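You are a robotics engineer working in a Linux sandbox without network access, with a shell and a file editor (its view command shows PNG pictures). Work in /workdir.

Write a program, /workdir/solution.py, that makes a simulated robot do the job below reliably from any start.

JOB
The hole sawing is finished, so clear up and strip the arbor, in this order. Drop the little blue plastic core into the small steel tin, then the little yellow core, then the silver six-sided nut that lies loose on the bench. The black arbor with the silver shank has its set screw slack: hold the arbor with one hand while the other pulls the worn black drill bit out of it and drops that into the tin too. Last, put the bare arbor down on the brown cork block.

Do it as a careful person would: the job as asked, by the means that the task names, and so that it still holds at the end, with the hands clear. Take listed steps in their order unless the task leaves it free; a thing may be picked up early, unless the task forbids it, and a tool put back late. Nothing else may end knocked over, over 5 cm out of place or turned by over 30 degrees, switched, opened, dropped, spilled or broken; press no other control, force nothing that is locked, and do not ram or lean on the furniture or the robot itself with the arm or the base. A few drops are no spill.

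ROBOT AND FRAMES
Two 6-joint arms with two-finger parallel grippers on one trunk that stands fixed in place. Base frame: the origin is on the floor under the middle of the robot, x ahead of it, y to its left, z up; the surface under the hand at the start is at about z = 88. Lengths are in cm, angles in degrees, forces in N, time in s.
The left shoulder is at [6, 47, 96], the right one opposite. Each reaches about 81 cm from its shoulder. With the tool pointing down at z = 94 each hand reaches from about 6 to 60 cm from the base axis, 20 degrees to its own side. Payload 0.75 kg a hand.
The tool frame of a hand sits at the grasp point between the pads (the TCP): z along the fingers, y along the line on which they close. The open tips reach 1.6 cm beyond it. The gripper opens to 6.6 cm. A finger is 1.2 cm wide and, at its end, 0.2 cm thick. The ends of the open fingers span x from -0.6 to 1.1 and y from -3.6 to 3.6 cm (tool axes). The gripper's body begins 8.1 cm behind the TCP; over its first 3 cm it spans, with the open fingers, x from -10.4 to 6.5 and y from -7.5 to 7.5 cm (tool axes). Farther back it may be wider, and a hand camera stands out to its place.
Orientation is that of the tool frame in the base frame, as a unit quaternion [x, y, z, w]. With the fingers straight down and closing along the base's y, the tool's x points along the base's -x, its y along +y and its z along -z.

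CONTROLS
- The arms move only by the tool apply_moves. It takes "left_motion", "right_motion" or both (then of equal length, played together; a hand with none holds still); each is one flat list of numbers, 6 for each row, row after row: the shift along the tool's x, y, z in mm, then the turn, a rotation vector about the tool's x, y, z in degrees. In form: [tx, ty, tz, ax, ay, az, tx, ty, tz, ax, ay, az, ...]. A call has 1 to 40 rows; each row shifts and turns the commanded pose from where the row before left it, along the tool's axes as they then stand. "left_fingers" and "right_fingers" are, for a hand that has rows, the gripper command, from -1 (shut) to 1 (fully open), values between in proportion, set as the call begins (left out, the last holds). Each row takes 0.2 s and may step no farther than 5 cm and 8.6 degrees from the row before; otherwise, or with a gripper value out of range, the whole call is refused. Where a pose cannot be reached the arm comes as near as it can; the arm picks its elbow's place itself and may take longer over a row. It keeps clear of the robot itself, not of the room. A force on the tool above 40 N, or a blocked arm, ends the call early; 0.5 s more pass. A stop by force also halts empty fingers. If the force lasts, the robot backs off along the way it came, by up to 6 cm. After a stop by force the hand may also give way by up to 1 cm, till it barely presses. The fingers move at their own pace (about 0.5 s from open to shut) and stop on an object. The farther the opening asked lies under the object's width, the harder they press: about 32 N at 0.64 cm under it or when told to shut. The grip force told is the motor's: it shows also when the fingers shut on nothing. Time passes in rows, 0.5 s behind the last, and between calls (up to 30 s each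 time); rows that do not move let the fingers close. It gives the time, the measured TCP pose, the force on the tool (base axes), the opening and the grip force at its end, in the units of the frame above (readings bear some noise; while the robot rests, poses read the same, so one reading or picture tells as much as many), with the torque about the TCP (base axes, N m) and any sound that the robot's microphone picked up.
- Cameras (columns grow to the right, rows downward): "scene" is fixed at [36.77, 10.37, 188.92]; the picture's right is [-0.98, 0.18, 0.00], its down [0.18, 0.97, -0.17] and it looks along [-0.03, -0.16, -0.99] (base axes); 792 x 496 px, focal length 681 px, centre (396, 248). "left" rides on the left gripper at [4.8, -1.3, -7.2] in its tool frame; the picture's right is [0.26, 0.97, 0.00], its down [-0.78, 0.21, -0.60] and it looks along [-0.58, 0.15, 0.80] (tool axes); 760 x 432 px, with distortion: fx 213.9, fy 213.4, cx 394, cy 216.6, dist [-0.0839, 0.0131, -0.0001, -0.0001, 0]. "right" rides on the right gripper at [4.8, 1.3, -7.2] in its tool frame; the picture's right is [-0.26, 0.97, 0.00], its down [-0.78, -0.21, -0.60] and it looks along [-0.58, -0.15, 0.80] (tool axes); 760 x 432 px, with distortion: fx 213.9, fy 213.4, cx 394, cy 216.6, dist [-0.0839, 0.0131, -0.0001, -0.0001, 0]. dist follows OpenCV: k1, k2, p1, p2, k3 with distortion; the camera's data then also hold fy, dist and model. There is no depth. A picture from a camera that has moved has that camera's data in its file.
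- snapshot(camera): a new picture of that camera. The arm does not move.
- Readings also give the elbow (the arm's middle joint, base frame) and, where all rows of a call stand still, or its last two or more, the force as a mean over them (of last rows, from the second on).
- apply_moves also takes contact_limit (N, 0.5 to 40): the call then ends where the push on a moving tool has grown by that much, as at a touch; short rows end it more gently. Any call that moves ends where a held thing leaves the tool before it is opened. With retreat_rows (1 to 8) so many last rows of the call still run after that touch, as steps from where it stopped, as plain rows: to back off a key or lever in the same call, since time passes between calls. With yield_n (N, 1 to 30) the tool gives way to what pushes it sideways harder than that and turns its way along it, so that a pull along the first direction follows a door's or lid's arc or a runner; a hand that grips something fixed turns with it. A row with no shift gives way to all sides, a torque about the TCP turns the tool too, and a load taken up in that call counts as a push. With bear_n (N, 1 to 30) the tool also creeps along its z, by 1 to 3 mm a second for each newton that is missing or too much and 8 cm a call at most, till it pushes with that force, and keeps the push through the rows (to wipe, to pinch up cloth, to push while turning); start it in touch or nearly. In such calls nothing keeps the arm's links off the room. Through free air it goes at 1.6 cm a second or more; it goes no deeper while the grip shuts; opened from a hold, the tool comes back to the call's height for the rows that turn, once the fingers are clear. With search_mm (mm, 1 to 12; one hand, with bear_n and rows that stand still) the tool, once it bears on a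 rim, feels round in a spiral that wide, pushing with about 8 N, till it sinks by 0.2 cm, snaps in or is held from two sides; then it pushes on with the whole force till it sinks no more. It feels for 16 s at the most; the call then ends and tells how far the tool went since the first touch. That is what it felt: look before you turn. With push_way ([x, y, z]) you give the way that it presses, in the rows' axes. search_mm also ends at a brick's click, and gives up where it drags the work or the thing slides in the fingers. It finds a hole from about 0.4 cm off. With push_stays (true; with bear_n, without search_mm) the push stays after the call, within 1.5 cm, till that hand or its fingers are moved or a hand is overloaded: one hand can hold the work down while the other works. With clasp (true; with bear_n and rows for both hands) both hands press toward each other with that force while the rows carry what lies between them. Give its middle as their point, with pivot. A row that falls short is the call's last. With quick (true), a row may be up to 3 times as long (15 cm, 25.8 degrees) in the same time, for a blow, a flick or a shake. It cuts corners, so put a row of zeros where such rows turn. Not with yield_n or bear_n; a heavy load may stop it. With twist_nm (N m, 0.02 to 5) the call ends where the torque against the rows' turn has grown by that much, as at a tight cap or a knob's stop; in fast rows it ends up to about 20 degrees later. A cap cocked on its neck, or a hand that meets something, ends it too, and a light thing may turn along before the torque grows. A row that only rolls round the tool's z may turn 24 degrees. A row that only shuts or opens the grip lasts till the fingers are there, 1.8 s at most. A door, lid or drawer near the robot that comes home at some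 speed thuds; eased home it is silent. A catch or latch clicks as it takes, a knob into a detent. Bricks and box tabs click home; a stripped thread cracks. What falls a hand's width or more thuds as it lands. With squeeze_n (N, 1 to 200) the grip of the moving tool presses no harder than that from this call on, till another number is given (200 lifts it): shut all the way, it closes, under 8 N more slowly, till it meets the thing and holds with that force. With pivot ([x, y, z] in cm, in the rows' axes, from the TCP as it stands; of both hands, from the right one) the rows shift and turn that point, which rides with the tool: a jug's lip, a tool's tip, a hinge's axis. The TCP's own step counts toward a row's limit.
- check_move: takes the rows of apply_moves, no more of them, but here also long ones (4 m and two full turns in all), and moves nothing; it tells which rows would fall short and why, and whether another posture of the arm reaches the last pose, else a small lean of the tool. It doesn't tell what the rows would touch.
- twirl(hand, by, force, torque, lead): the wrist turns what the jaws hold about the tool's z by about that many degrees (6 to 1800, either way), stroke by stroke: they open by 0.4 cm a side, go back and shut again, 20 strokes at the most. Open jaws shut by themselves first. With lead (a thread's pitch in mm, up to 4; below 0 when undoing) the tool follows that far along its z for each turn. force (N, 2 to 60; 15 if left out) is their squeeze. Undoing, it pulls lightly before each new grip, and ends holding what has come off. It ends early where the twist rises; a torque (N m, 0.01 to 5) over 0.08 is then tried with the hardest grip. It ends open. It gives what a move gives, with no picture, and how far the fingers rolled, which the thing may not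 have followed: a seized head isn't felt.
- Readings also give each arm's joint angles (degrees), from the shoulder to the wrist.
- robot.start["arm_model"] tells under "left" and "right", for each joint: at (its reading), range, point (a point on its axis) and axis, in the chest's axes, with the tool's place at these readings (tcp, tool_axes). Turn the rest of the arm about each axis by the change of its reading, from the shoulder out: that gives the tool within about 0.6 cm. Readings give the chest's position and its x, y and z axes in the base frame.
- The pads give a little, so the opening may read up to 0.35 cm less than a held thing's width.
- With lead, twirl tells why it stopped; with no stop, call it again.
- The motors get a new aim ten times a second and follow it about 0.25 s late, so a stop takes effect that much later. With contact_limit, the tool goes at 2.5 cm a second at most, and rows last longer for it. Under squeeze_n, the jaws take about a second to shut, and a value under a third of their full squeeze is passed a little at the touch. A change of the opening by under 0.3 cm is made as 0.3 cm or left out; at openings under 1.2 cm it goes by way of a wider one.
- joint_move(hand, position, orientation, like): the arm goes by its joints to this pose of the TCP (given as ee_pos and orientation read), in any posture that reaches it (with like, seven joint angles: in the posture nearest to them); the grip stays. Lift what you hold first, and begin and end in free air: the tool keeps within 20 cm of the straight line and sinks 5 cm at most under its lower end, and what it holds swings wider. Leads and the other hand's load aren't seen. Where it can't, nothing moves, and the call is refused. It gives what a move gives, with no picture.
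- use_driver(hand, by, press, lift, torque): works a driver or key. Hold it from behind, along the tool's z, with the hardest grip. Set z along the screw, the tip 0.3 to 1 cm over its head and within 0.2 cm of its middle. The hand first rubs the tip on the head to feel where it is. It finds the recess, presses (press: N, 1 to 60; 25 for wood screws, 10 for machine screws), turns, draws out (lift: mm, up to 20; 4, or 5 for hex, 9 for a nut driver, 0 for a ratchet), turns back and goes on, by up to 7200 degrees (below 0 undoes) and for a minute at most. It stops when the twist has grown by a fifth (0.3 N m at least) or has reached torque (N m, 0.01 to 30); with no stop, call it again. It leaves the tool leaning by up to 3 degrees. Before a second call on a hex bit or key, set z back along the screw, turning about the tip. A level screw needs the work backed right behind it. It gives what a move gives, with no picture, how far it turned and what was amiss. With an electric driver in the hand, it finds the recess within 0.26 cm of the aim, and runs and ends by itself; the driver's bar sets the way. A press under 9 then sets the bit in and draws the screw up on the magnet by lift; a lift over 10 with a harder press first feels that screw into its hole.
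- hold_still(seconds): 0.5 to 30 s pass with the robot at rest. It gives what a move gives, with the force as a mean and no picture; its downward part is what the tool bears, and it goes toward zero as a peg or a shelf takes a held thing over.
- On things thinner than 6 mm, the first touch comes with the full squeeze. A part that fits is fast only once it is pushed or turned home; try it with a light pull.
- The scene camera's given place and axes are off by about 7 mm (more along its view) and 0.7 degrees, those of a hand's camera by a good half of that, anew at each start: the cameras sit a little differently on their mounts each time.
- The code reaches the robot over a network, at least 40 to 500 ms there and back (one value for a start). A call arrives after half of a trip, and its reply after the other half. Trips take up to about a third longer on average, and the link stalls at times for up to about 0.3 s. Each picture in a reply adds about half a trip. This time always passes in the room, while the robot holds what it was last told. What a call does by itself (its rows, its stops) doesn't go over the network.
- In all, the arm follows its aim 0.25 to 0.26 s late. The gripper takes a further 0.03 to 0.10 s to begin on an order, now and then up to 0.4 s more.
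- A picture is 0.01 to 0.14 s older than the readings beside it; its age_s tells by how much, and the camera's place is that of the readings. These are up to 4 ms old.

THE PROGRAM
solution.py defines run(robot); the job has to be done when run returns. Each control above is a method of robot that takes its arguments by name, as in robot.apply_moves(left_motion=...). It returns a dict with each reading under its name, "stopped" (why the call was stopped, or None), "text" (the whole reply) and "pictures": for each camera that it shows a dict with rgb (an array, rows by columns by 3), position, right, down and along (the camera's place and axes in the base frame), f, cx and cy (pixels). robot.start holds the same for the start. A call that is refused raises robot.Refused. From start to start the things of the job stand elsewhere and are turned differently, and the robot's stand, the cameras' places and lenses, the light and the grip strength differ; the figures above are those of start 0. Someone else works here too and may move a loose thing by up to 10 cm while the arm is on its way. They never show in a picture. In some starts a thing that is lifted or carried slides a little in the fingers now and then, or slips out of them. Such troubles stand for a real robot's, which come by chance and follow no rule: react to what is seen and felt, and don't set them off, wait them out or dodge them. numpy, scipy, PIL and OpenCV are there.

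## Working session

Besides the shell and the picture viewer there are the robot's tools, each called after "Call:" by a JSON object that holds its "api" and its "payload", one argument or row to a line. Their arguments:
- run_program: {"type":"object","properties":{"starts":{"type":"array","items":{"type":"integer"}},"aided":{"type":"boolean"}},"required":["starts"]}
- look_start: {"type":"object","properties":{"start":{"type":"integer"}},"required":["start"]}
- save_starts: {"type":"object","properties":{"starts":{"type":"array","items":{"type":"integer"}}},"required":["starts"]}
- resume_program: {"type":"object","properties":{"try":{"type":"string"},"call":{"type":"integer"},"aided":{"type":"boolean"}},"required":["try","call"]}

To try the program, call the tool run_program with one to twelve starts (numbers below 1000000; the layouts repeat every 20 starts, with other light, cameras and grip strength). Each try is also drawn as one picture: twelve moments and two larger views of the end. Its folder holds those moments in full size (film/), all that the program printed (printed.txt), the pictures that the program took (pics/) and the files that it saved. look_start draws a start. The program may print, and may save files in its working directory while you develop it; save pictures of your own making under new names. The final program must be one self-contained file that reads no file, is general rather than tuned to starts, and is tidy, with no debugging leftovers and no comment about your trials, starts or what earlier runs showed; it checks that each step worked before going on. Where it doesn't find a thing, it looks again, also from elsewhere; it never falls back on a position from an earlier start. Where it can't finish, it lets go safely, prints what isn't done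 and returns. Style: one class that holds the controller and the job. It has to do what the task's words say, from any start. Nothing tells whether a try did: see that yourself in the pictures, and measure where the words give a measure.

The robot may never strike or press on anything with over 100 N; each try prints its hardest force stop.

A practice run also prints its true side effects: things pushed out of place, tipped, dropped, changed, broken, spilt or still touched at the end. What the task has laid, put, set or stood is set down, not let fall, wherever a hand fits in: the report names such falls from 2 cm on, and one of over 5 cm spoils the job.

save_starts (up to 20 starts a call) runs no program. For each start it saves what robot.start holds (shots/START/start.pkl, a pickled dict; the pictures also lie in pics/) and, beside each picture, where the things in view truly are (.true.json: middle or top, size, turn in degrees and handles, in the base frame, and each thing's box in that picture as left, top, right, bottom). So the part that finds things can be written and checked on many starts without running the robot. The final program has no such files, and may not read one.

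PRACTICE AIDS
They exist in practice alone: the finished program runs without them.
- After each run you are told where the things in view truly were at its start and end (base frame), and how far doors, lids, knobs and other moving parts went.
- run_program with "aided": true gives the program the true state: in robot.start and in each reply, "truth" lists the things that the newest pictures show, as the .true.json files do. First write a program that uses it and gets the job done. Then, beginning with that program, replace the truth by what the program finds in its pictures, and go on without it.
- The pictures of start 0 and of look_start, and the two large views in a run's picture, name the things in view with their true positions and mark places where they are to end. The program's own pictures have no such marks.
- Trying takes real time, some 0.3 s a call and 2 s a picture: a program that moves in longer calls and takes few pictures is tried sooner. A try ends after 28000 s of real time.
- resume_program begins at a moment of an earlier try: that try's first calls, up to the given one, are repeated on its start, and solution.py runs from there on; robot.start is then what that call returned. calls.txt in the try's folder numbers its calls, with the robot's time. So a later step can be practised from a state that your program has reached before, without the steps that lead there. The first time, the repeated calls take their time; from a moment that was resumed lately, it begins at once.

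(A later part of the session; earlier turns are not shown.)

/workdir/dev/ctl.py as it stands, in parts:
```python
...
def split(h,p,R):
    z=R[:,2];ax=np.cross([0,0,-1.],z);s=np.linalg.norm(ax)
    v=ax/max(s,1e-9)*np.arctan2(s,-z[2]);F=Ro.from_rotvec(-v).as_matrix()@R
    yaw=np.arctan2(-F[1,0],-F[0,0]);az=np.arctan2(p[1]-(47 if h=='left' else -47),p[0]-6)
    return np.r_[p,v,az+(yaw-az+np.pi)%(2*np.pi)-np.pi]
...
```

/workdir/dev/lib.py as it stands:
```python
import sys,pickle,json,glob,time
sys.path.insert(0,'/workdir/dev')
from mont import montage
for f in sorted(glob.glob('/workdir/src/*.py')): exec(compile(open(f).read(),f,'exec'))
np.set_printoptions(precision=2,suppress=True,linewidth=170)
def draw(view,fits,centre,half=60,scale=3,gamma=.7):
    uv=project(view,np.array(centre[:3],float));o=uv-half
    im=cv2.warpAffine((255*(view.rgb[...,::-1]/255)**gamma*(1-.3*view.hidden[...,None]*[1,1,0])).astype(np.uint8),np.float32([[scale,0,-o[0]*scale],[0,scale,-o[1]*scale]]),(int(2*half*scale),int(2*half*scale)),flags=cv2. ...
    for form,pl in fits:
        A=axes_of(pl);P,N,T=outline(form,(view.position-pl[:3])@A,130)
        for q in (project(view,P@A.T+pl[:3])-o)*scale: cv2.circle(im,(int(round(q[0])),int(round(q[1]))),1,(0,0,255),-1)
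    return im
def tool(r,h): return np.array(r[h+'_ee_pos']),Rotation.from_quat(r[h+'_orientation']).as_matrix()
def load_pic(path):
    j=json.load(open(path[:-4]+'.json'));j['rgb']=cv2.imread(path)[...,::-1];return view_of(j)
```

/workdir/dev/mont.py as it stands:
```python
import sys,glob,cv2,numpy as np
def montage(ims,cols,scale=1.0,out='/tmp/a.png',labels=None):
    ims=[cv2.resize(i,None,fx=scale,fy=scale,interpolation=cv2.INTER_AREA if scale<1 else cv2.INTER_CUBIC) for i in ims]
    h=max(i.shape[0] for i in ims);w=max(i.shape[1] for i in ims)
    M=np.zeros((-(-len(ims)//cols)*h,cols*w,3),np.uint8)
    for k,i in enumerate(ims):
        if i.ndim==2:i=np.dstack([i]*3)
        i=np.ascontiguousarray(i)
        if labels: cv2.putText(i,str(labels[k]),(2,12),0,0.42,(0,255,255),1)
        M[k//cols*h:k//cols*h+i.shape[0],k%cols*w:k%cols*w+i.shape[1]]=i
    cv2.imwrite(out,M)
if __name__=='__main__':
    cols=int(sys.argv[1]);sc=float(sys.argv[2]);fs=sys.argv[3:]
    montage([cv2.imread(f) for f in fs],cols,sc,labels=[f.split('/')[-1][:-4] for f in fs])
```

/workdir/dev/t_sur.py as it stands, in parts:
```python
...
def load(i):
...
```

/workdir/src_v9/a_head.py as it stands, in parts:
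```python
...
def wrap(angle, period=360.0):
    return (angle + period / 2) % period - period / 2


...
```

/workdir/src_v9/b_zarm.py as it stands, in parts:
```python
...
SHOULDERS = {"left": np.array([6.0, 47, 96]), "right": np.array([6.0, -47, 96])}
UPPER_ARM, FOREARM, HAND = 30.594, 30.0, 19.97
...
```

Call:
{"api": "run_program", "payload": {
  "starts": [14,21,35,22,23,31],
  "aided": true
}}

```text
start 14: the program ran to its end; ended at 242 s after 149 calls; force stops 0; side effects: none; picture: runs/012_start14/film.png
truly, at the start (base frame, cm): plastic core offcut middle [23.5, -17.0, 89.0], turned -97.0 degrees; small tin middle [50.0, -24.5, 91.0], turned 165.0 degrees; plastic core offcut middle [40.5, 0.7, 89.0], turned 115.0 degrees; arbor nut middle [24.1, 10.4, 88.3], turned -9.0 degrees; drill arbor middle [45.0, -4.0, 89.4], turned 0.0 degrees; worn pilot drill bit middle [45.0, -8.3, 90.2], turned 0.0 degrees; sanding block middle [34.8, 8.9, 89.5], turned -5.0 degrees; nut middle [48.2, -24.0, 88.8], turned 165.0 degrees; nut middle [50.5, -26.3, 88.8], turned -175.0 degrees; nut middle [51.3, -23.2, 88.8], turned -155.0 degrees; steel washer middle [55.0, 5.0, 88.1], turned -90.0 degrees; steel washer middle [55.0, -2.4, 88.1], turned -90.0 degrees; steel washer middle [56.2, 1.3, 88.1], turned -90.0 degrees; loose bearing's inner race middle [55.0, 24.0, 88.5], turned to -0.0 degrees (shut 0.0, open 360.0); ball bearing middle [55.0, 24.0, 88.5], turned -90.0 degrees; yellow carriage wheel middle [60.0, -29.0, 89.5], turned 0.0 degrees
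truly, at the end (base frame, cm): plastic core offcut middle [49.6, -24.2, 89.4], turned -109.0 degrees; small tin middle [50.0, -24.5, 91.0], turned 165.0 degrees; plastic core offcut middle [48.5, -25.9, 89.3], turned 75.0 degrees; drill arbor middle [34.9, 9.3, 92.3], turned 85.0 degrees; worn pilot drill bit middle [49.9, -24.4, 91.5], turned 93.0 degrees; sanding block middle [34.8, 9.0, 89.5], turned -5.0 degrees; arbor set screw middle [35.6, 10.0, 93.6], turned to 540.0 degrees (shut 0.0, open 540.0); nut middle [50.5, -26.4, 88.8], turned -176.0 degrees; bit drawer middle [43.8, 26.0, 74.9], slid to 0.0 (shut 0.0, open 34.0); fixings drawer middle [43.8, -26.0, 74.9], slid to 0.0 (shut 0.0, open 34.0)
truly, parts that move: loose bearing's inner race turns from 0 (shut) to 360 (open) degrees: -0 at the start, -0 to -0 on the way, -0 at the end; fixings drawer slides from 0 (shut) to 340 (open) mm: 0 at the start, 0 to 0 on the way, 0 at the end; bit drawer slides from 0 (shut) to 340 (open) mm: 0 at the start, 0 to 0 on the way, 0 at the end; drill vice handle turns from 0 (shut) to 1800 (open) degrees: 0 at the start, 0 to 0 on the way, 0 at the end; arbor set screw turns from 0 (shut) to 540 (open) degrees: 540 at the start, 540 to 540 on the way, 540 at the end

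start 21: the program ran to its end; ended at 304 s after 145 calls; force stops 0; side effects: none; picture: runs/012_start21/film.png
truly, at the start (base frame, cm): plastic core offcut middle [29.5, -10.3, 89.0], turned -113.0 degrees; small tin middle [49.9, -11.7, 91.0], turned -98.0 degrees; plastic core offcut middle [39.2, -0.7, 89.0], turned -7.0 degrees; arbor nut middle [25.8, 7.1, 88.3], turned 6.0 degrees; drill arbor middle [45.0, 6.0, 89.4], turned 0.0 degrees; worn pilot drill bit middle [45.0, 1.7, 90.2], turned 0.0 degrees; sanding block middle [37.2, 36.1, 89.5], turned 28.0 degrees; nut middle [48.4, -10.5, 88.8], turned -58.0 degrees; nut middle [49.6, -13.6, 88.8], turned -98.0 degrees; steel washer middle [55.0, 15.0, 88.1], turned -90.0 degrees; nut middle [51.7, -11.0, 88.8], turned -78.0 degrees; steel washer middle [55.0, 7.6, 88.1], turned -90.0 degrees; steel washer middle [56.2, 11.3, 88.1], turned -90.0 degrees; loose bearing's inner race middle [55.0, 34.0, 88.5], turned to -0.0 degrees (shut 0.0, open 360.0); ball bearing middle [55.0, 34.0, 88.5], turned -90.0 degrees; yellow carriage wheel middle [60.0, -19.0, 89.5], turned 0.0 degrees
truly, at the end (base frame, cm): plastic core offcut middle [51.8, -12.8, 89.3], turned -106.0 degrees; small tin middle [49.9, -11.7, 91.0], turned -98.0 degrees; plastic core offcut middle [47.5, -12.5, 89.4], turned -175.0 degrees; arbor nut middle [49.6, -11.0, 89.3], turned -106.0 degrees; drill arbor middle [37.4, 35.8, 92.3], turned 111.0 degrees; worn pilot drill bit middle [49.7, -12.6, 91.9], turned 106.0 degrees; sanding block middle [37.7, 35.1, 89.5], turned 28.0 degrees; arbor set screw middle [37.7, 36.7, 93.6], turned to 540.0 degrees (shut 0.0, open 540.0); nut middle [48.4,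 -10.5, 88.8], turned -58.0 degrees; nut middle [49.6, -13.6, 88.8], turned -96.0 degrees; fixings drawer middle [43.8, -16.0, 74.9], slid to 0.0 (shut 0.0, open 34.0); nut middle [52.0, -10.7, 88.8], turned -80.0 degrees
truly, parts that move: loose bearing's inner race turns from 0 (shut) to 360 (open) degrees: -0 at the start, -0 to -0 on the way, -0 at the end; fixings drawer slides from 0 (shut) to 340 (open) mm: 0 at the start, 0 to 0 on the way, 0 at the end; drill vice handle turns from 0 (shut) to 1800 (open) degrees: 0 at the start, 0 to 0 on the way, 0 at the end; arbor set screw turns from 0 (shut) to 540 (open) degrees: 540 at the start, 540 to 540 on the way, 540 at the end

start 35: the program ran to its end; ended at 394 s after 177 calls; force stops 1, the hardest at 40 N; side effects: none; picture: runs/012_start35/film.png
truly, at the start (base frame, cm): plastic core offcut middle [36.0, 2.4, 89.0], turned -6.0 degrees; small tin middle [61.4, -16.2, 91.0], turned -72.0 degrees; plastic core offcut middle [50.2, -2.4, 89.0], turned -156.0 degrees; arbor nut middle [46.1, -1.9, 88.3], turned 5.0 degrees; drill arbor middle [55.0, -4.0, 89.4], turned 0.0 degrees; worn pilot drill bit middle [55.0, -8.3, 90.2], turned 0.0 degrees; sanding block middle [54.9, 11.1, 89.5], turned -164.0 degrees; arbor set screw middle [55.0, -4.5, 90.9], turned to 540.0 degrees (shut 0.0, open 540.0); nut middle [59.5, -15.8, 88.8], turned -32.0 degrees; nut middle [62.0, -18.0, 88.8], turned -72.0 degrees; nut middle [62.7, -14.8, 88.8], turned -52.0 degrees
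truly, at the end (base frame, cm): plastic core offcut middle [59.6, -15.2, 90.2], turned -120.0 degrees; small tin middle [61.4, -16.2, 91.0], turned -72.0 degrees; plastic core offcut middle [63.6, -16.5, 89.3], turned -178.0 degrees; arbor nut middle [61.3, -16.7, 89.3], turned 116.0 degrees; drill arbor middle [54.6, 11.2, 92.4], turned 83.0 degrees; worn pilot drill bit middle [60.7, -16.8, 92.0], turned -116.0 degrees; sanding block middle [54.9, 11.1, 89.5], turned -164.0 degrees
truly, parts that move: arbor set screw turns from 0 (shut) to 540 (open) degrees: 540 at the start, 540 to 540 on the way, 540 at the end; fixings drawer slides from 0 (shut) to 340 (open) mm: 0 at the start, 0 to 0 on the way, 0 at the end; bit drawer slides from 0 (shut) to 340 (open) mm: 0 at the start, 0 to 0 on the way, 0 at the end; loose bearing's inner race turns from 0 (shut) to 360 (open) degrees: -0 at the start, -0 to -0 on the way, -0 at the end
Trying again: stopped in row 3 (right hand): the force on the tool passed its limit at 40 N (the readings are from after the stop); the commanded pose is now the measured one

start 22: the program ran to its end; ended at 284 s after 175 calls; force stops 0; side effects: none; picture: runs/012_start22/film.png
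truly, at the start (base frame, cm): plastic core offcut middle [43.2, -17.6, 89.0], turned -140.0 degrees; small tin middle [56.6, -23.5, 91.0], turned 108.0 degrees; plastic core offcut middle [39.0, -7.7, 89.0], turned 116.0 degrees; arbor nut middle [48.3, 0.7, 88.3], turned -150.0 degrees; drill arbor middle [50.0, -9.0, 89.4], turned 0.0 degrees; worn pilot drill bit middle [50.0, -13.3, 90.2], turned 0.0 degrees; sanding block middle [44.9, 15.5, 89.5], turned 177.0 degrees; nut middle [56.0, -21.7, 88.8], turned 108.0 degrees; nut middle [55.3, -24.9, 88.8], turned 128.0 degrees; steel washer middle [60.0, 0.0, 88.1], turned -90.0 degrees; nut middle [58.5, -23.9, 88.8], turned 148.0 degrees; ball bearing middle [60.0, 19.0, 88.5], turned -90.0 degrees; loose bearing's inner race middle [60.0, 19.0, 88.5], turned to -0.0 degrees (shut 0.0, open 360.0); steel washer middle [60.0, -7.4, 88.1], turned -90.0 degrees; steel washer middle [61.2, -3.7, 88.1], turned -90.0 degrees
truly, at the end (base frame, cm): plastic core offcut middle [54.6, -23.1, 89.3], turned -158.0 degrees; small tin middle [56.6, -23.5, 91.0], turned 108.0 degrees; plastic core offcut middle [57.9, -21.6, 89.3], turned 58.0 degrees; arbor nut middle [55.6, -26.1, 90.3], turned 146.0 degrees; drill arbor middle [45.2, 15.4, 92.3], turned 91.0 degrees; worn pilot drill bit middle [55.8, -25.2, 92.2], turned 129.0 degrees; sanding block middle [44.9, 15.6, 89.5], turned 177.0 degrees; arbor set screw middle [45.8, 16.1, 93.6], turned to 540.0 degrees (shut 0.0, open 540.0)
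truly, parts that move: loose bearing's inner race turns from 0 (shut) to 360 (open) degrees: -0 at the start, -0 to -0 on the way, -0 at the end; fixings drawer slides from 0 (shut) to 340 (open) mm: 0 at the start, 0 to 0 on the way, 0 at the end; arbor set screw turns from 0 (shut) to 540 (open) degrees: 540 at the start, 540 to 540 on the way, 540 at the end; bit drawer slides from 0 (shut) to 340 (open) mm: 0 at the start, 0 to 0 on the way, 0 at the end

start 23: the program ran to its end; ended at 270 s after 167 calls; force stops 0; side effects: none; picture: runs/012_start23/film.png
truly, at the start (base frame, cm): plastic core offcut middle [29.3, -2.8, 89.0], turned -25.0 degrees; small tin middle [53.4, -30.1, 91.0], turned -133.0 degrees; plastic core offcut middle [54.0, -8.6, 89.0], turned 78.0 degrees; arbor nut middle [44.7, -7.9, 88.3], turned -89.0 degrees; drill arbor middle [50.0, -9.0, 89.4], turned 0.0 degrees; worn pilot drill bit middle [50.0, -13.3, 90.2], turned 0.0 degrees; sanding block middle [42.5, 21.2, 89.5], turned 153.0 degrees; arbor set screw middle [50.0, -9.5, 90.9], turned to 540.0 degrees (shut 0.0, open 540.0); press ram middle [65.0, 55.0, 109.9], slid to -0.0 (shut 0.0, open 6.0); nut middle [52.1, -31.5, 88.8], turned -133.0 degrees; nut middle [55.2, -30.5, 88.8], turned -113.0 degrees; steel washer middle [60.0, -7.4, 88.1], turned -90.0 degrees; press lever middle [72.6, 49.7, 119.3], turned to -0.0 degrees (shut 0.0, open 125.0); steel washer middle [61.2, -3.7, 88.1], turned -90.0 degrees
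truly, at the end (base frame, cm): small tin middle [53.4, -30.1, 91.0], turned -133.0 degrees; plastic core offcut middle [54.1, -32.1, 89.7], turned 164.0 degrees; arbor nut middle [51.5, -30.5, 90.1], turned -100.0 degrees; drill arbor middle [42.8, 21.7, 92.3], turned 67.0 degrees; worn pilot drill bit middle [52.4, -30.7, 92.0], turned 93.0 degrees; sanding block middle [42.5, 21.2, 89.5], turned 153.0 degrees; arbor set screw middle [43.7, 22.1, 93.6], turned to 540.0 degrees (shut 0.0, open 540.0)
truly, parts that move: arbor set screw turns from 0 (shut) to 540 (open) degrees: 540 at the start, 540 to 540 on the way, 540 at the end; press ram slides from 0 (shut) to 60 (open) mm: -0 at the start, -0 to -0 on the way, -0 at the end; press lever turns from 0 (shut) to 125 (open) degrees: -0 at the start, -0 to -0 on the way, -0 at the end; bit drawer slides from 0 (shut) to 340 (open) mm: 0 at the start, 0 to 0 on the way, 0 at the end; loose bearing's inner race turns from 0 (shut) to 360 (open) degrees: -0 at the start, -0 to -0 on the way, -0 at the end; fixings drawer slides from 0 (shut) to 340 (open) mm: 0 at the start, 0 to 0 on the way, 0 at the end; drill vice handle turns from 0 (shut) to 1800 (open) degrees: 0 at the start, 0 to 0 on the way, 0 at the end

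start 31: the program ran to its end; ended at 248 s after 154 calls; force stops 0; side effects: none; picture: runs/012_start31/film.png
truly, at the start (base frame, cm): plastic core offcut middle [29.9, 4.8, 89.0], turned 68.0 degrees; small tin middle [61.7, -7.8, 91.0], turned 108.0 degrees; plastic core offcut middle [45.0, 12.8, 89.0], turned -96.0 degrees; arbor nut middle [33.7, 15.6, 88.3], turned 138.0 degrees; drill arbor middle [45.0, 6.0, 89.4], turned 0.0 degrees; worn pilot drill bit middle [45.0, 1.7, 90.2], turned 0.0 degrees; sanding block middle [38.3, 26.9, 89.5], turned 158.0 degrees; arbor set screw middle [45.0, 5.5, 90.9], turned to 540.0 degrees (shut 0.0, open 540.0); loose bearing's inner race middle [55.0, 34.0, 88.5], turned to -0.0 degrees (shut 0.0, open 360.0); ball bearing middle [55.0, 34.0, 88.5], turned -90.0 degrees; steel washer middle [55.0, 15.0, 88.1], turned -90.0 degrees; steel washer middle [56.2, 11.3, 88.1], turned -90.0 degrees; steel washer middle [55.0, 7.6, 88.1], turned -90.0 degrees; white carriage wheel middle [57.0, 44.0, 89.5], turned -90.0 degrees; red screwdriver middle [66.3, 22.1, 89.3], turned -72.0 degrees; nut middle [60.4, -9.2, 88.8], turned 128.0 degrees
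truly, at the end (base frame, cm): plastic core offcut middle [61.7, -6.0, 90.1], turned 57.0 degrees; small tin middle [61.8, -8.1, 91.0], turned 109.0 degrees; plastic core offcut middle [62.0, -8.3, 89.4], turned -170.0 degrees; arbor nut middle [61.0, -8.7, 90.4], turned 87.0 degrees; drill arbor middle [38.8, 27.6, 92.3], turned 63.0 degrees; worn pilot drill bit middle [62.4, -7.5, 92.8], turned 100.0 degrees; sanding block middle [38.8, 27.9, 89.5], turned 158.0 degrees; arbor set screw middle [39.7, 28.0, 93.6], turned to 540.0 degrees (shut 0.0, open 540.0)
truly, parts that move: arbor set screw turns from 0 (shut) to 540 (open) degrees: 540 at the start, 540 to 540 on the way, 540 at the end; loose bearing's inner race turns from 0 (shut) to 360 (open) degrees: -0 at the start, -0 to -0 on the way, -0 at the end; fixings drawer slides from 0 (shut) to 340 (open) mm: 0 at the start, 0 to 0 on the way, 0 at the end; bit drawer slides from 0 (shut) to 340 (open) mm: 0 at the start, 0 to 0 on the way, 0 at the end; sanding disc turns from 0 (shut) to 360 (open) degrees: 0 at the start, 0 to 0 on the way, 0 at the end
```

```bash
cd /workdir; python3 dev/summ.py 012 | cut -c1-200; for k in 21 31; do grep left runs/012_start$k/moves.txt | tail -n 22 | head -16| cut -c1-130; sed -n '/lay_on_cork/,/let_go/p' runs/012_start$k/dev.txt | cut -c1-140; echo; done; grep -B8 -A3 STOP runs/012_start35/dev.txt | cut -c1-150; cd dev;  cat > t_lag.py <<'E'
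from lib import *
R=[]
for d in sorted(glob.glob('/workdir/runs/01[2-9]*/lags.pkl')):
    for r in pickle.load(open(d,'rb')):
        r['run']=d.split('/')[-2];R.append(r)
print(len(R))
def levers(r):
    sh=SHOULDERS[r['side']];az,up,be=r['j1'][:3];out=np.array([np.cos(np.radians(az)),np.sin(np.radians(az)),0])
    tcp=(r['p']-sh)@out;el=UPPER_ARM*np.sin(np.radians(up));wr=(r['p']-HAND*r['A'][:,2]-sh)@out
    return tcp,el,wr
for j in range(6):
    X=[];Y=[];G=[]
    for r in R:
        ch=wrap(r['j1']-r['j0'])[j]
        if r['poses']>1 or r['touch'] or abs(ch)<.6: continue
        tcp,el,wr=levers(r);w=r['load']=='arbor';s=np.sign(ch)
        lev={1:tcp,2:tcp-el,4:tcp-wr}.get(j,0);g={1:(el+wr)/2,2:wr-el}.get(j,0)
        X.append([1,s,g/30,s*g/30,w*lev/50,w*s*lev/50]);Y.append(r['lag'][j]);G.append(r['run']+r['side'])
    X=np.array(X,float);Y=np.array(Y);c=np.linalg.lstsq(X,Y,rcond=None)[0];res=Y-X@c
    c0=np.linalg.lstsq(X[:,:2],Y,rcond=None)[0]
    G=np.array(G);print(j,len(Y),c,'res',res.std().round(2),'plain',c0,(Y-X[:,:2]@c0).std().round(2),'per-run',np.array([[res[(G==g)&(X[:,1]==s)].mean() for s in(-1,1)] for g in np.unique(G) if 'right' in g]).T)
E
python3 t_lag.py
```

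```text
012_start14 end t=242 calls 149  F28 bit r0.1 z3.5 arbor r0.3 z2.8 relays 0 min {'blue ': 0.69, 'tin': 0.71, 'yelloe': 0.73, 'nut': 0.84, 'arbor': 0.5, 'arbor bit': 0.56, 'cork ': 0.75}
  62 best_grip right nut   -> [24.2 10.9 89.6] yaw 50 lean 25 strain 0.07 crowd 3.61
  64 best_grip right nut   -> [24.  10.7 89.5] yaw 48 lean 25 strain 0.07 crowd 3.61
  90 best_grip left arbor   -> [45.5 -7.1 90.7] yaw -92 lean 40 strain 2.27 crowd 0.00
012_start21 end t=303 calls 145  F26 bit r0.9 z3.9 arbor r0.8 z2.8 relays 0 min {'blue ': 0.84, 'tin': 0.63, 'yelloe': 0.75, 'nut': 0.78, 'arbor': 0.72, 'arbor bit': 0.7, 'cork ': 0.78}
012_start22 end t=284 calls 175  F26 bit r1.9 z4.2 arbor r0.4 z2.8 relays 1 min {'blue ': 0.87, 'tin': 0.74, 'yelloe': 0.9, 'nut': 0.86, 'arbor': 0.56, 'arbor bit': 0.64, 'cork ': 0.74}
012_start23 end t=270 calls 167  F32 bit r1.2 z4.0 arbor r0.6 z2.8 relays 1 min {'blue ': 0.81, 'tin': 0.73, 'yelloe': 0.67, 'nut': 0.85, 'arbor': 0.61, 'arbor bit': 0.62, 'cork ': 0.78}
  32 best_grip right yellow core   -> [54.  -8.4 90. ] yaw 15 lean 25 strain 0.26 crowd 1.32
  34 best_grip right yellow core   -> [54.3 -8.6 89.8] yaw 15 lean 25 strain 0.28 crowd 1.32
012_start31 end t=248 calls 154  F31 bit r0.8 z4.8 arbor r0.3 z2.8 relays 0 min {'blue ': 0.73, 'tin': 0.6, 'yelloe': 0.69, 'nut': 0.73, 'arbor': 0.57, 'arbor bit': 0.69, 'cork ': 0.79}
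  34 best_grip right yellow core   -> [45.7 11.8 89.9] yaw 45 lean 45 strain 1.20 crowd 3.06
  36 best_grip right yellow core   -> [45.4 12.2 89.1] yaw 45 lean 45 strain 1.36 crowd 4.73
  49 best_release right   -> [62.2 -9.7 95.4] yaw 50 lean 55 strain 0.04 crowd 1.46
012_start35 end t=393 calls 177  F32 bit r0.9 z4.0 arbor r0.3 z2.9 relays 3 min {'blue ': 0.79, 'tin': 0.57, 'yelloe': 0.79, 'nut': 0.85, 'arbor': 0.56, 'arbor bit': 0.74, 'cork ': 0.78}
  21 best_release right   -> [ 59.9 -15.4  95.4] yaw -0 lean 45 strain 0.00 crowd 1.02
  35 best_grip right yellow core   -> [49.7 -2.2 89.9] yaw -0 lean 45 strain 0.08 crowd 1.32
  37 best_grip right yellow core   -> [49.9 -2.2 90. ] yaw -0 lean 45 strain 0.10 crowd 1.32
  90 best_grip right arbor   -> [55.1 -4.2 90.1] yaw 91 lean 40 strain 3.65 crowd 3.49
  92 best_grip right arbor   -> [55.2 -4.  89.8] yaw 87 lean 40 strain 1.29 crowd 2.32
  STOP 103 stopped in row 3 (right hand): the force on the tool passed its limit at 40 N (the readings are from after the stop); the commanded pose is n
  !! set_down stopped in row 3 (right hand): the force on the tool passed its limit at 40 N  | STOP 103 stopped in row 3 (right hand): the force on the too
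92 left goal [45.2  6.2 91.5] off [0.02, 0.08, -0.18] ang 0.3 cmd [ 0.4 -0.3  0.8] F [-14.4  11.5   0.7] w 5.2 
94 left goal [45.4  5.8 91.1] off [0.02, 0.05, 0.06] ang 0.5 cmd [ 0.3 -0.4  0.7] F [-14.3  11.8   0.3] w 5.2 
95 left goal [45.4  5.9 90.9] off [0.09, -0.12, 0.1] ang 0.5 cmd [ 0.2 -0.3  0.6] F [-9.2  8.3  2.5] w 5.2 touch
96 left goal [45.4  5.9 90.7] off [0.18, -0.15, 0.18] ang 0.6 cmd [ 0.1 -0.3  0.6] F [-6.1  5.3  3.6] w 5.2 touch
97 left goal [45.4  5.9 90.4] off [0.27, -0.25, 0.4] ang 0.8 cmd [ 0.  -0.2  0.3] F [0.6 0.4 6.2] w 5.2 touch
99 left goal [45.6  5.6 93.6] off [-0.1, 0.09, -1.91] ang 1.9 cmd [ 0.3 -0.4  3.1] F [-3.1  3.4 -9.3] w 2.38 
100 left goal [45.6  5.6 93.6] off [-0.09, -0.04, -0.63] ang 0.7 cmd [ 0.3 -0.3  3.7] F [ 3.4 -3.7 -9.7] w 2.38 
101 left goal [43.9  5.7 94.4] off [0.01, 0.11, -0.36] ang 0.4 cmd [ 0.3 -0.2  1. ] F [-17.2  13.3  -1.6] w 2.38 
111 left goal [29.9 14.7 94.4] off [0.14, -0.16, 0.82] ang 1.4 cmd [ 0.  -0.1  1.6] F [ 14.2 -10.8  -2.6] w 2.37 
125 left goal [36.5 35.3 94.4] off [-0.04, -0.15, 0.17] ang 0.8 cmd [0.1 0.1 1. ] F [12.  -9.6 -2.6] w 2.37 
127 left goal [37.  36.3 93.6] off [0.02, 0.03, 0.08] ang 0.7 cmd [0.  0.  0.1] F [-0.5 -2.   6.6] w 2.37 
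129 left goal [37.1 36.3 94.4] off [-0.02, -0.21, -0.14] ang 0.5 cmd [ 0.3 -0.1  0.7] F [-8.8  6.1 -4.6] w 2.37 
130 left goal [37.1 36.3 94.1] off [0.04, 0.08, 0.05] ang 0.7 cmd [0.  0.  0.2] F [1.5 1.7 3. ] w 2.37 
131 left goal [37.1 36.4 93.9] off [0.02, 0.04, 0.16] ang 0.8 cmd [ 0. -0.  0.] F [ 0.  -0.3  6. ] w 2.37 touch
132 left goal [37.1 36.4 93.7] off [0.05, 0.0, 0.12] ang 0.8 cmd [-0.   0.   0.1] F [ 0.4 -0.4  5.8] w 2.37 touch
133 left goal [37.1 36.4 93.4] off [0.04, 0.0, 0.12] ang 0.8 cmd [-0.   0.   0.1] F [ 0.2 -0.3  5.5] w 2.37 touch
124 t=260 lay_on_cork left Fmax 9
   126 sight cork block 0.82 like 1.00 [36.7 36.1 90.2 31.1  2.6  0.1] d [-0.8  0.3 -0.8] err [-0.5  0.  -0.8]
   128 sight cork block 0.78 like 1.00 [36.8 36.1 90.3 31.3  3.1  1.1] d [0.1 0.  0.1] err [-0.4  0.  -0.7]
128 t=274 set_down left Fmax 16
129 t=276 touch left Fmax 12
   at [37.2 36.4 92.9] w 2.37 [ 0.2 -0.   0.8]
137 t=287 let_go left Fmax 13

100 left goal [45.5  5.7 89.7] off [0.03, -0.04, 0.17] ang 0.4 cmd [ 0.1 -0.3  0.7] F [-13.2  11.7  -0.6] w 5.18 
101 left goal [45.5  5.7 89.6] off [-0.01, -0.01, 0.2] ang 0.4 cmd [ 0.1 -0.3  0.5] F [-2.9  3.5  4.6] w 5.18 touch
102 left goal [45.5  5.7 89.4] off [0.04, -0.05, 0.22] ang 0.4 cmd [ 0.1 -0.3  0.5] F [-0.9  1.2  4.8] w 5.18 touch
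103 left goal [45.5  5.7 89.1] off [0.07, -0.13, 0.29] ang 0.6 cmd [ 0.1 -0.2  0.4] F [ 3.3 -2.3  6.1] w 5.18 touch
104 left goal [45.5  5.7 88.9] off [0.09, -0.14, 0.39] ang 0.6 cmd [ 0.  -0.2  0.3] F [-4.2  4.4  7.8] w 5.18 touch
106 left goal [45.8  5.5 92.2] off [-0.19, 0.09, -2.25] ang 2.1 cmd [ 0.2 -0.5  3.4] F [ -0.3   1.8 -10. ] w 2.38 
107 left goal [45.8  5.5 92.2] off [-0.12, -0.11, -0.1] ang 0.8 cmd [ 0.3 -0.3  3.5] F [ 3.3 -3.3 -9.2] w 2.38 
108 left goal [44.   5.7 94.3] off [-0.12, 0.05, -0.52] ang 0.2 cmd [ 0.4 -0.2  1. ] F [-15.7  12.4  -4.3] w 2.38 
120 left goal [28.  14.7 94.3] off [0.01, -0.07, 0.92] ang 1.3 cmd [ 0.1 -0.1  1.5] F [11.9 -9.2 -2.4] w 2.38 
134 left goal [36.8 28.1 94.3] off [-0.15, 0.11, -0.02] ang 0.3 cmd [ 0.3 -0.1  1.3] F [ 9.7 -7.3 -2.6] w 2.38 
136 left goal [39.1 27.  93.7] off [-0.05, 0.05, 0.11] ang 0.3 cmd [ 0.6 -0.4  0.8] F [-10.2   4.5  -1.6] w 2.38 
138 left goal [39.1 27.  94.3] off [-0.07, -0.06, -0.28] ang 0.8 cmd [ 0.5 -0.4  1. ] F [-7.9  4.2 -5.9] w 2.38 
139 left goal [39.1 27.  94.1] off [0.03, 0.07, 0.01] ang 0.4 cmd [ 0.2 -0.1  0.4] F [ 1.1 -1.4  4.5] w 2.38 
140 left goal [39.1 27.1 93.9] off [0.0, 0.03, 0.14] ang 0.2 cmd [ 0.2 -0.1  0.3] F [ 1.2 -2.5  5.7] w 2.38 touch
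141 left goal [39.1 27.1 93.6] off [0.03, 0.02, 0.18] ang 0.3 cmd [ 0.2 -0.1  0.2] F [-0.1  0.2  6.2] w 2.38 touch
142 left goal [39.1 27.1 93.4] off [0.06, 0.04, 0.16] ang 0.3 cmd [ 0.1 -0.2  0.2] F [-0.1 -0.6  5.9] w 2.38 touch
133 t=218 lay_on_cork left Fmax 14
   135 sight cork block 0.86 like 1.00 [ 38.8  27.1  90.4 155.5  -0.9  -1. ] d [ 0.9 -0.5 -0.6] err [ 0.5  0.2 -0.6]
   137 sight cork block 0.79 like 1.00 [ 38.8  27.2  90.4 155.7  -1.9  -0.3] d [-0.  0.  0.] err [ 0.5  0.3 -0.6]
137 t=227 set_down left Fmax 12
138 t=228 touch left Fmax 11
   at [39.4 27.  92.8] w 2.38 [ 0.1 -0.   0.7]
146 t=236 let_go left Fmax 8

   97 sight arbor 0.61 like 0.75 [ 54.7  -4.2  89.3 280.6 -12.6   2. ] d [-0.3  0.1  0. ] err [-0.3 -0.2 -0.1]
97 t=216 touch right Fmax 30
   at [54.6 -4.  89.8] w 5.22 [54.7 -3.9 89.8]
100 t=222 take_hold right arbor Fmax 31
   at [54.6 -4.  89.7] w 2.48 [ 0.5 -0.   0.2]
102 t=226 free_spot right Fmax 13
   -> [44.  -3.3 90.1] yaw 101 lean 40 strain 0.00 crowd 0.00
102 t=226 set_down right Fmax 0
STOP 103 stopped in row 3 (right hand): the force on the tool passed its limit at 40 N (the readings are from after the stop); the commanded pose is n
!! set_down stopped in row 3 (right hand): the force on the tool passed its limit at 40 N (the readings are from after the stop); the commanded pose i
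104 t=230 free_spot right Fmax 32
   -> [41.9  2.7 90.1] yaw 71 lean 40 strain 0.00 crowd 0.00
580
0 103 [0.   0.13 0.   0.   0.   0.  ] res 0.12 plain [0.   0.13] 0.12 per-run [[ 0.06  0.02  0.01  0.03 -0.09 -0.03]
 [-0.11 -0.01  0.01  0.02  0.01  0.04]]
1 214 [-0.63  0.42 -0.72  0.65  0.01  0.29] res 0.29 plain [-1.44  1.16] 0.35 per-run [[ 0.1  -0.14  0.12  0.11 -0.2  -0.11]
 [-0.05  0.04 -0.03 -0.1  -0.06  0.18]]
2 234 [ 1.75  0.03 -2.29  0.38 -0.17  0.28] res 0.49 plain [-0.44  0.43] 0.5 per-run [[ 0.12 -0.02 -0.14  0.16 -0.04 -0.1 ]
 [ 0.07  0.05 -0.09 -0.04  0.06 -0.08]]
3 158 [0.1  0.05 0.   0.   0.   0.  ] res 0.4 plain [0.1  0.05] 0.4 per-run [[-0.2   0.    0.02 -0.49  0.47 -0.11]
 [-0.37  0.15  0.09  0.03  0.1   0.01]]
4 233 [-0.05  0.2   0.    0.   -0.14 -0.28] res 0.3 plain [-0.05  0.19] 0.3 per-run [[-0.05 -0.05  0.06  0.05 -0.06 -0.04]
 [ 0.01 -0.14  0.04  0.04  0.    0.11]]
5 186 [0.02 0.1  0.   0.   0.   0.  ] res 0.41 plain [0.02 0.1 ] 0.41 per-run [[ 0.1  -0.04  0.06 -0.13 -0.18  0.19]
 [ 0.05  0.06  0.    0.29 -0.44  0.18]]
```

```bash
cd /workdir && wc -l src/*.py && cat mk.sh && cat src/a_head.py src/b_shapes.py src/b_zarm.py
```

```text
   92 src/a_head.py
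   49 src/b_shapes.py
  121 src/b_zarm.py
  297 src/c_vision.py
  625 src/d_job.py
 1184 total
#!/bin/bash
cd /workdir
if [ "$1" = final ]; then cat src/*.py > solution.py; else cat src/*.py dev/wrap.py > solution.py; fi
python3 -c "import solution" && wc -l solution.py
"""Clears two cores, a nut and a worn drill bit into a tin and lays the arbor on a cork block.

The scene camera tells roughly where things lie. Before each grip and release a hand camera
measures the thing against the fingers, by fitting its outline to the picture. A thing that the
proper hand can't take is first passed to it by way of a free spot on the bench.

Lengths are in cm, angles in degrees. The place of a thing is [x, y, z, yaw, pitch, roll]; a pose
of a tool is its position and its axes. A mishap that is worth another try raises InterruptedError.
"""
from types import SimpleNamespace

import cv2
import numpy as np
from scipy.spatial.transform import Rotation

BENCH = 88.0
UP = np.array([0.0, 0.0, 1.0])


# ---------------------------------------------------------------- geometry

def length(v):
    return np.linalg.norm(v, axis=-1)


def unit(v):
    return v / (length(v)[..., None] + 1e-12)


def wrap(angle, period=360.0):
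    return (angle + period / 2) % period - period / 2


def ramp(value, low, high):
    """0 up to low, 1 from high on."""
    return np.clip((value - low) / (high - low), 0, 1)


def excess(value, limit, scale):
    """A cost that starts at the limit and is 1 one scale beyond it."""
    return np.maximum((value - limit) / scale, 0) ** 2


def grid(*values):
    """Every combination of the values, one to a row."""
    return np.stack(np.meshgrid(*values, indexing="ij"), -1).reshape(-1, len(values)).astype(float)


def turn(axis, angle):
    """Rotation matrices about x, y or z (axis 0, 1 or 2)."""
    angle = np.radians(angle)
    i, j = (axis + 1) % 3, (axis + 2) % 3
    matrix = np.zeros(np.shape(angle) + (3, 3))
    matrix[..., axis, axis] = 1
    matrix[..., i, i] = matrix[..., j, j] = np.cos(angle)
    matrix[..., j, i] = np.sin(angle)
    matrix[..., i, j] = -np.sin(angle)
    return matrix


def carried(points, position, axes):
    """Points of a body, for one or many poses of it."""
    return points @ np.swapaxes(axes, -1, -2) + position[..., None, :]


def axes_of(place):
    return turn(2, place[..., 3]) @ turn(1, place[..., 4]) @ turn(0, place[..., 5])


def place_of(position, axes):
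    yaw = np.arctan2(axes[1, 0], axes[0, 0])
    pitch = np.arctan2(-axes[2, 0], np.hypot(axes[0, 0], axes[1, 0]))
    return np.r_[position, np.degrees([yaw, pitch, np.arctan2(axes[2, 1], axes[2, 2])])]


def at_place(points, place):
    return carried(points, place[..., :3], axes_of(place))


def ring(radius, z=0.0, sides=24):
    angles = np.arange(sides) * 2 * np.pi / sides
    return np.c_[radius * np.cos(angles), radius * np.sin(angles), np.full(sides, z)]


def post(radius, low, high, sides=24):
    """Corners of an upright prism."""
    return np.r_[ring(radius, low, sides), ring(radius, high, sides)]


def rod(radius, low, high):
    """Corners of a cylinder along x."""
    return post(radius, low, high)[:, [2, 0, 1]]


# ---------------------------------------------------------------- the things

# How the inside of an outline differs from the bench, as weights of red, green and blue.
DARK, SHINY = np.array([[-1.0, -1, -1], [-3, 0, 4]])
BLUE, YELLOW, BROWN = np.array([[-4.0, 0, 4], [3, 3, -6], [8, 3, -8]])
STEEL = np.zeros(3)  # mirrors the room, so any difference counts


def shape(parts, solid=True, **facts):
    """parts: convex (corners, tint); a part without a tint only hides others.
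    rests: the ways it can lie, as (height of its origin, pitch, yaws that look different).
    blob: from above it shows as (inner radius, outer radius, height, tint).
    opening: of the fingers that go for it. widths: the range that they read when they hold it.
    depth: the tool's z at which they hold it."""
    corners = np.concatenate([part for part, _ in parts])
    return SimpleNamespace(parts=parts, corners=corners, solid=solid, **facts)


def core(tint):
    return shape([(post(0.95, -1, 1), tint)], rests=[(1.0, 0, [0]), (0.95, 90, range(0, 180, 20))],
                 blob=(0.55, 1.6, 1.7, tint), opening=4.2, widths=(1.45, 2.8), depth=0.95)


# The origin of a core or the bit is its middle, that of the nut, tin or cork the middle of its
# top. The arbor's is the middle of its black body, and its x runs toward the bit.
BIT_HALF, BIT_SEAT = 4.4, 3.8  # half the bit's length; where its middle sits in the arbor
TIN_RADIUS, TIN_HEIGHT, CORK_HEIGHT = 3.8, 6.0, 3.0
ARBOR = [(rod(0.57, -4.6, -1.2), STEEL), (rod(1.2, -1.2, 1.2), DARK),
         (rod(1.64, 1.2, 2.1), DARK), (rod(0.7, 2.1, 3.5), DARK)]
BIT_END = (rod(0.28, 3.5, BIT_SEAT + BIT_HALF), DARK)
SHAPES = {
    "blue core": core(BLUE),
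    "yellow core": core(YELLOW),
    "nut": shape([(ring(1.386, 0, 6), STEEL), (ring(0.72), STEEL), (post(1.386, -0.7, 0, 6), STEEL)],
                 solid=False, rests=[(0.7, 0, range(0, 60, 10))], blob=(1.0, 1.9, 0.7, STEEL),
                 opening=4.6, widths=(2.0, 2.95), depth=1.25),
    "tin": shape([(ring(TIN_RADIUS - 0.12), STEEL)], rests=[(TIN_HEIGHT, 0, [0])],
                 blob=(1.6, 6.0, 1.5, SHINY)),
    "cork block": shape([(grid([-5.5, 5.5], [-3.1, 3.1], [-CORK_HEIGHT, 0]), BROWN)],
                        rests=[(CORK_HEIGHT, 0, range(0, 180, 6))], blob=(1.8, 7.5, 3.0, BROWN)),
    "arbor": shape(ARBOR, rests=[(1.52, -11, range(0, 360, 10))], blob=(0.9, 3.0, 2.0, DARK),
                   opening=5.2, widths=(2.0, 2.8), depth=0.55),
    "arbor with bit": shape(ARBOR + [BIT_END]),
    "bit": shape([(rod(0.3, -BIT_HALF, BIT_HALF), DARK)], rests=[(0.3, 0, range(0, 180, 5))],
                 blob=(0.0, 0.9, 0.3, DARK), opening=3.2, widths=(0.14, 0.9), depth=1.25),
}
TIN_WALL = post(TIN_RADIUS, -TIN_HEIGHT, 0)


# ---------------------------------------------------------------- the arms

SHOULDERS = {"left": np.array([6.0, 47, 96]), "right": np.array([6.0, -47, 96])}
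UPPER_ARM, FOREARM, HAND = 30.594, 30.0, 19.97
WRIST_AXES = np.array([[0.0, 0, -1], [0, 1, 0], [1, 0, 0]])
FINGERS_DOWN = np.diag([-1.0, 1, -1])
FULL_OPENING = 6.6
PAD_X = 0.3  # of the middle of the pads, in the tool frame
# Cross-sections of a finger in the tool frame: z, least x, greatest x, thickness.
FINGER = np.array([[1.57, -0.17, 0.81, 0.15], [-1.5, -0.69, 1.47, 1.36], [-2.6, -0.9, 1.6, 1.8],
                   [-4.5, -1.6, 1.9, 3.4], [-6.0, -2.0, 2.0, 3.4]])
# The rail, the hand camera and the bracket opposite it, in the tool frame.
HAND_BODY = np.r_[grid([-2.5, 2.5], np.linspace(-7.5, 7.5, 9), [-8.1]),
                  grid([4.8], [-2.5, 0, 2.5], [-7.0]), grid([6.5], [-2.5, 0, 2.5], [-8.1, -11]),
                  grid([-10.6, -8.3, -6], [-2.2, 0, 2.2], [-8.5, -12.4])]


def facing(yaw, lean):
    """Axes of a tool that leans toward the yaw, with its camera behind and its pads level."""
    return turn(2, yaw) @ turn(1, -np.asarray(lean)) @ FINGERS_DOWN


def finger_parts(opening, first, last):
    """Corners of both fingers between two of their cross-sections."""
    return [np.array([[x, side * (opening / 2 + y), z] for z, x0, x1, thick in FINGER[first:last + 1]
                      for x in (x0, x1) for y in (0, thick)]) for side in (-1, 1)]


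def finger_points(opening):
    """Points along the edges of both fingers."""
    corners = np.reshape(finger_parts(opening, 0, 4), (2, 5, 4, 3))
    return np.concatenate([corners[:, :-1] * (1 - share) + corners[:, 1:] * share
                           for share in (0, 0.33, 0.67)]).reshape(-1, 3)


def joints_for(side, position, axes):
    """Azimuth, upper arm from the vertical, elbow bend, and the wrist's roll, pitch and spin."""
    wrist = position - HAND * axes[..., 2] - SHOULDERS[side]
    span = length(wrist)
    bend = np.arccos(np.clip((span ** 2 - UPPER_ARM ** 2 - FOREARM ** 2) / (2 * UPPER_ARM * FOREARM), -1, 1))
    upper = (np.arccos(wrist[..., 2] / span)
             - np.arctan2(FOREARM * np.sin(bend), UPPER_ARM + FOREARM * np.cos(bend)))
    azimuth, upper, bend = np.degrees([np.arctan2(wrist[..., 1], wrist[..., 0]), upper, bend])
    m = turn(1, 90 - upper - bend) @ turn(2, -azimuth) @ axes @ WRIST_AXES
    roll, pitch, spin = np.degrees([np.arctan2(m[..., 1, 0], -m[..., 2, 0]),
                                    np.arccos(np.clip(m[..., 0, 0], -1, 1)),
                                    np.arctan2(m[..., 0, 1], m[..., 0, 2])])
    return np.stack([azimuth, upper, bend, roll, pitch, spin], -1)


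def pose_for(side, joints):
    azimuth, upper, bend, roll, pitch, spin = joints
    upper_arm = turn(2, azimuth) @ turn(1, upper - 90)
    forearm = upper_arm @ turn(1, bend)
    axes = forearm @ turn(0, roll) @ turn(1, pitch) @ turn(0, spin) @ WRIST_AXES.T
    return SHOULDERS[side] + UPPER_ARM * upper_arm[:, 0] + FOREARM * forearm[:, 0] + HAND * axes[:, 2], axes


def strain(side, position, axes):
    """How hard poses are for the arm: 0 at ease, 1 near a limit."""
    span = length(position - HAND * axes[..., 2] - SHOULDERS[side])
    roll, pitch, spin = np.moveaxis(abs(joints_for(side, position, axes)[..., 3:]), -1, 0)
    return (excess(span, 53, 4.5) + excess(span, 57.5, 0.7) + excess(-span, -30, 6)
            + excess(roll, 100, 40) + excess(spin, 155, 10)
            + excess(pitch, 112, 8) + excess(-pitch, -28, 10))


def glide(side, start, end, step):
    """Poses that lead from one to another without winding the wrist up."""
    def numbers(position, axes):
        swing = unit(np.cross(-UP, axes[:, 2])) * np.arccos(np.clip(-axes[2, 2], -1, 1))
        level = Rotation.from_rotvec(-swing).as_matrix() @ axes
        outward = position - SHOULDERS[side]
        azimuth = np.degrees(np.arctan2(outward[1], outward[0]))
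        yaw = np.degrees(np.arctan2(-level[1, 0], -level[0, 0]))
        spin = joints_for(side, position, axes)[5]
        return np.r_[position, np.degrees(swing), azimuth - spin + wrap(yaw - azimuth + spin)]

    first, last = numbers(*start), numbers(*end)
    count = int(max(length((last - first)[:3]) / step, length((last - first)[3:]) / 5)) + 1
    path = np.linspace(first, last, count + 1)[1:]
    swings = Rotation.from_rotvec(path[:, 3:6], degrees=True).as_matrix()
    return path[:, :3], swings @ turn(2, path[:, 6]) @ FINGERS_DOWN


def rows_between(start, end):
    """The rows of apply_moves that take the commanded pose from one to the other."""
    shift, axes = end[0] - start[0], start[1]
    twist = Rotation.from_matrix(axes.T @ end[1]).as_rotvec(degrees=True)
    count = int(max(length(shift) / 4.5, length(twist) / 8)) + 1
    rows = []
    for _ in range(count):
        rows.append(np.r_[10 * shift @ axes, twist] / count)
        axes = axes @ Rotation.from_rotvec(twist / count, degrees=True).as_matrix()
    return rows


def grips(name, places, to_pull=False):
    """The tool poses that grip a thing, a row of choices for each of its places.
    to_pull: only those that hold the arbor from behind and leave room at its bit."""
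    leans = [-20, -10, 0, 10, 20, 25, 30, 35, 40, 45]
    if to_pull:
        choices = grid([0], [30, 35, 40])
    elif name in ("arbor", "bit"):
        choices = grid([0, 180], leans[:-1])
    else:
        lying = abs(places[..., 4]).max() > 45
        choices = grid(range(0, 360, 60 if name == "nut" else 90 if lying else 15), leans)
    offsets = np.zeros((len(choices), 3))
    offsets[:, 0] = {"arbor": -0.4, "bit": -2.5 * np.cos(np.radians(choices[:, 0]))}.get(name, 0)
    offsets[:, 2] = -0.35 if name == "nut" else 0
    axes = facing(places[..., None, 3] + choices[:, 0], choices[:, 1])
    return at_place(offsets, places) - axes @ [PAD_X, 0, SHAPES[name].depth], axes


def bit_grip(places):
    """The tool pose that grips the end of the bit, for places of the arbor."""
    axes = facing(places[..., 3], -42)
    return places[..., :3] + 6.3 * axes_of(places)[..., 0] - PAD_X * axes[..., 0], axes
```

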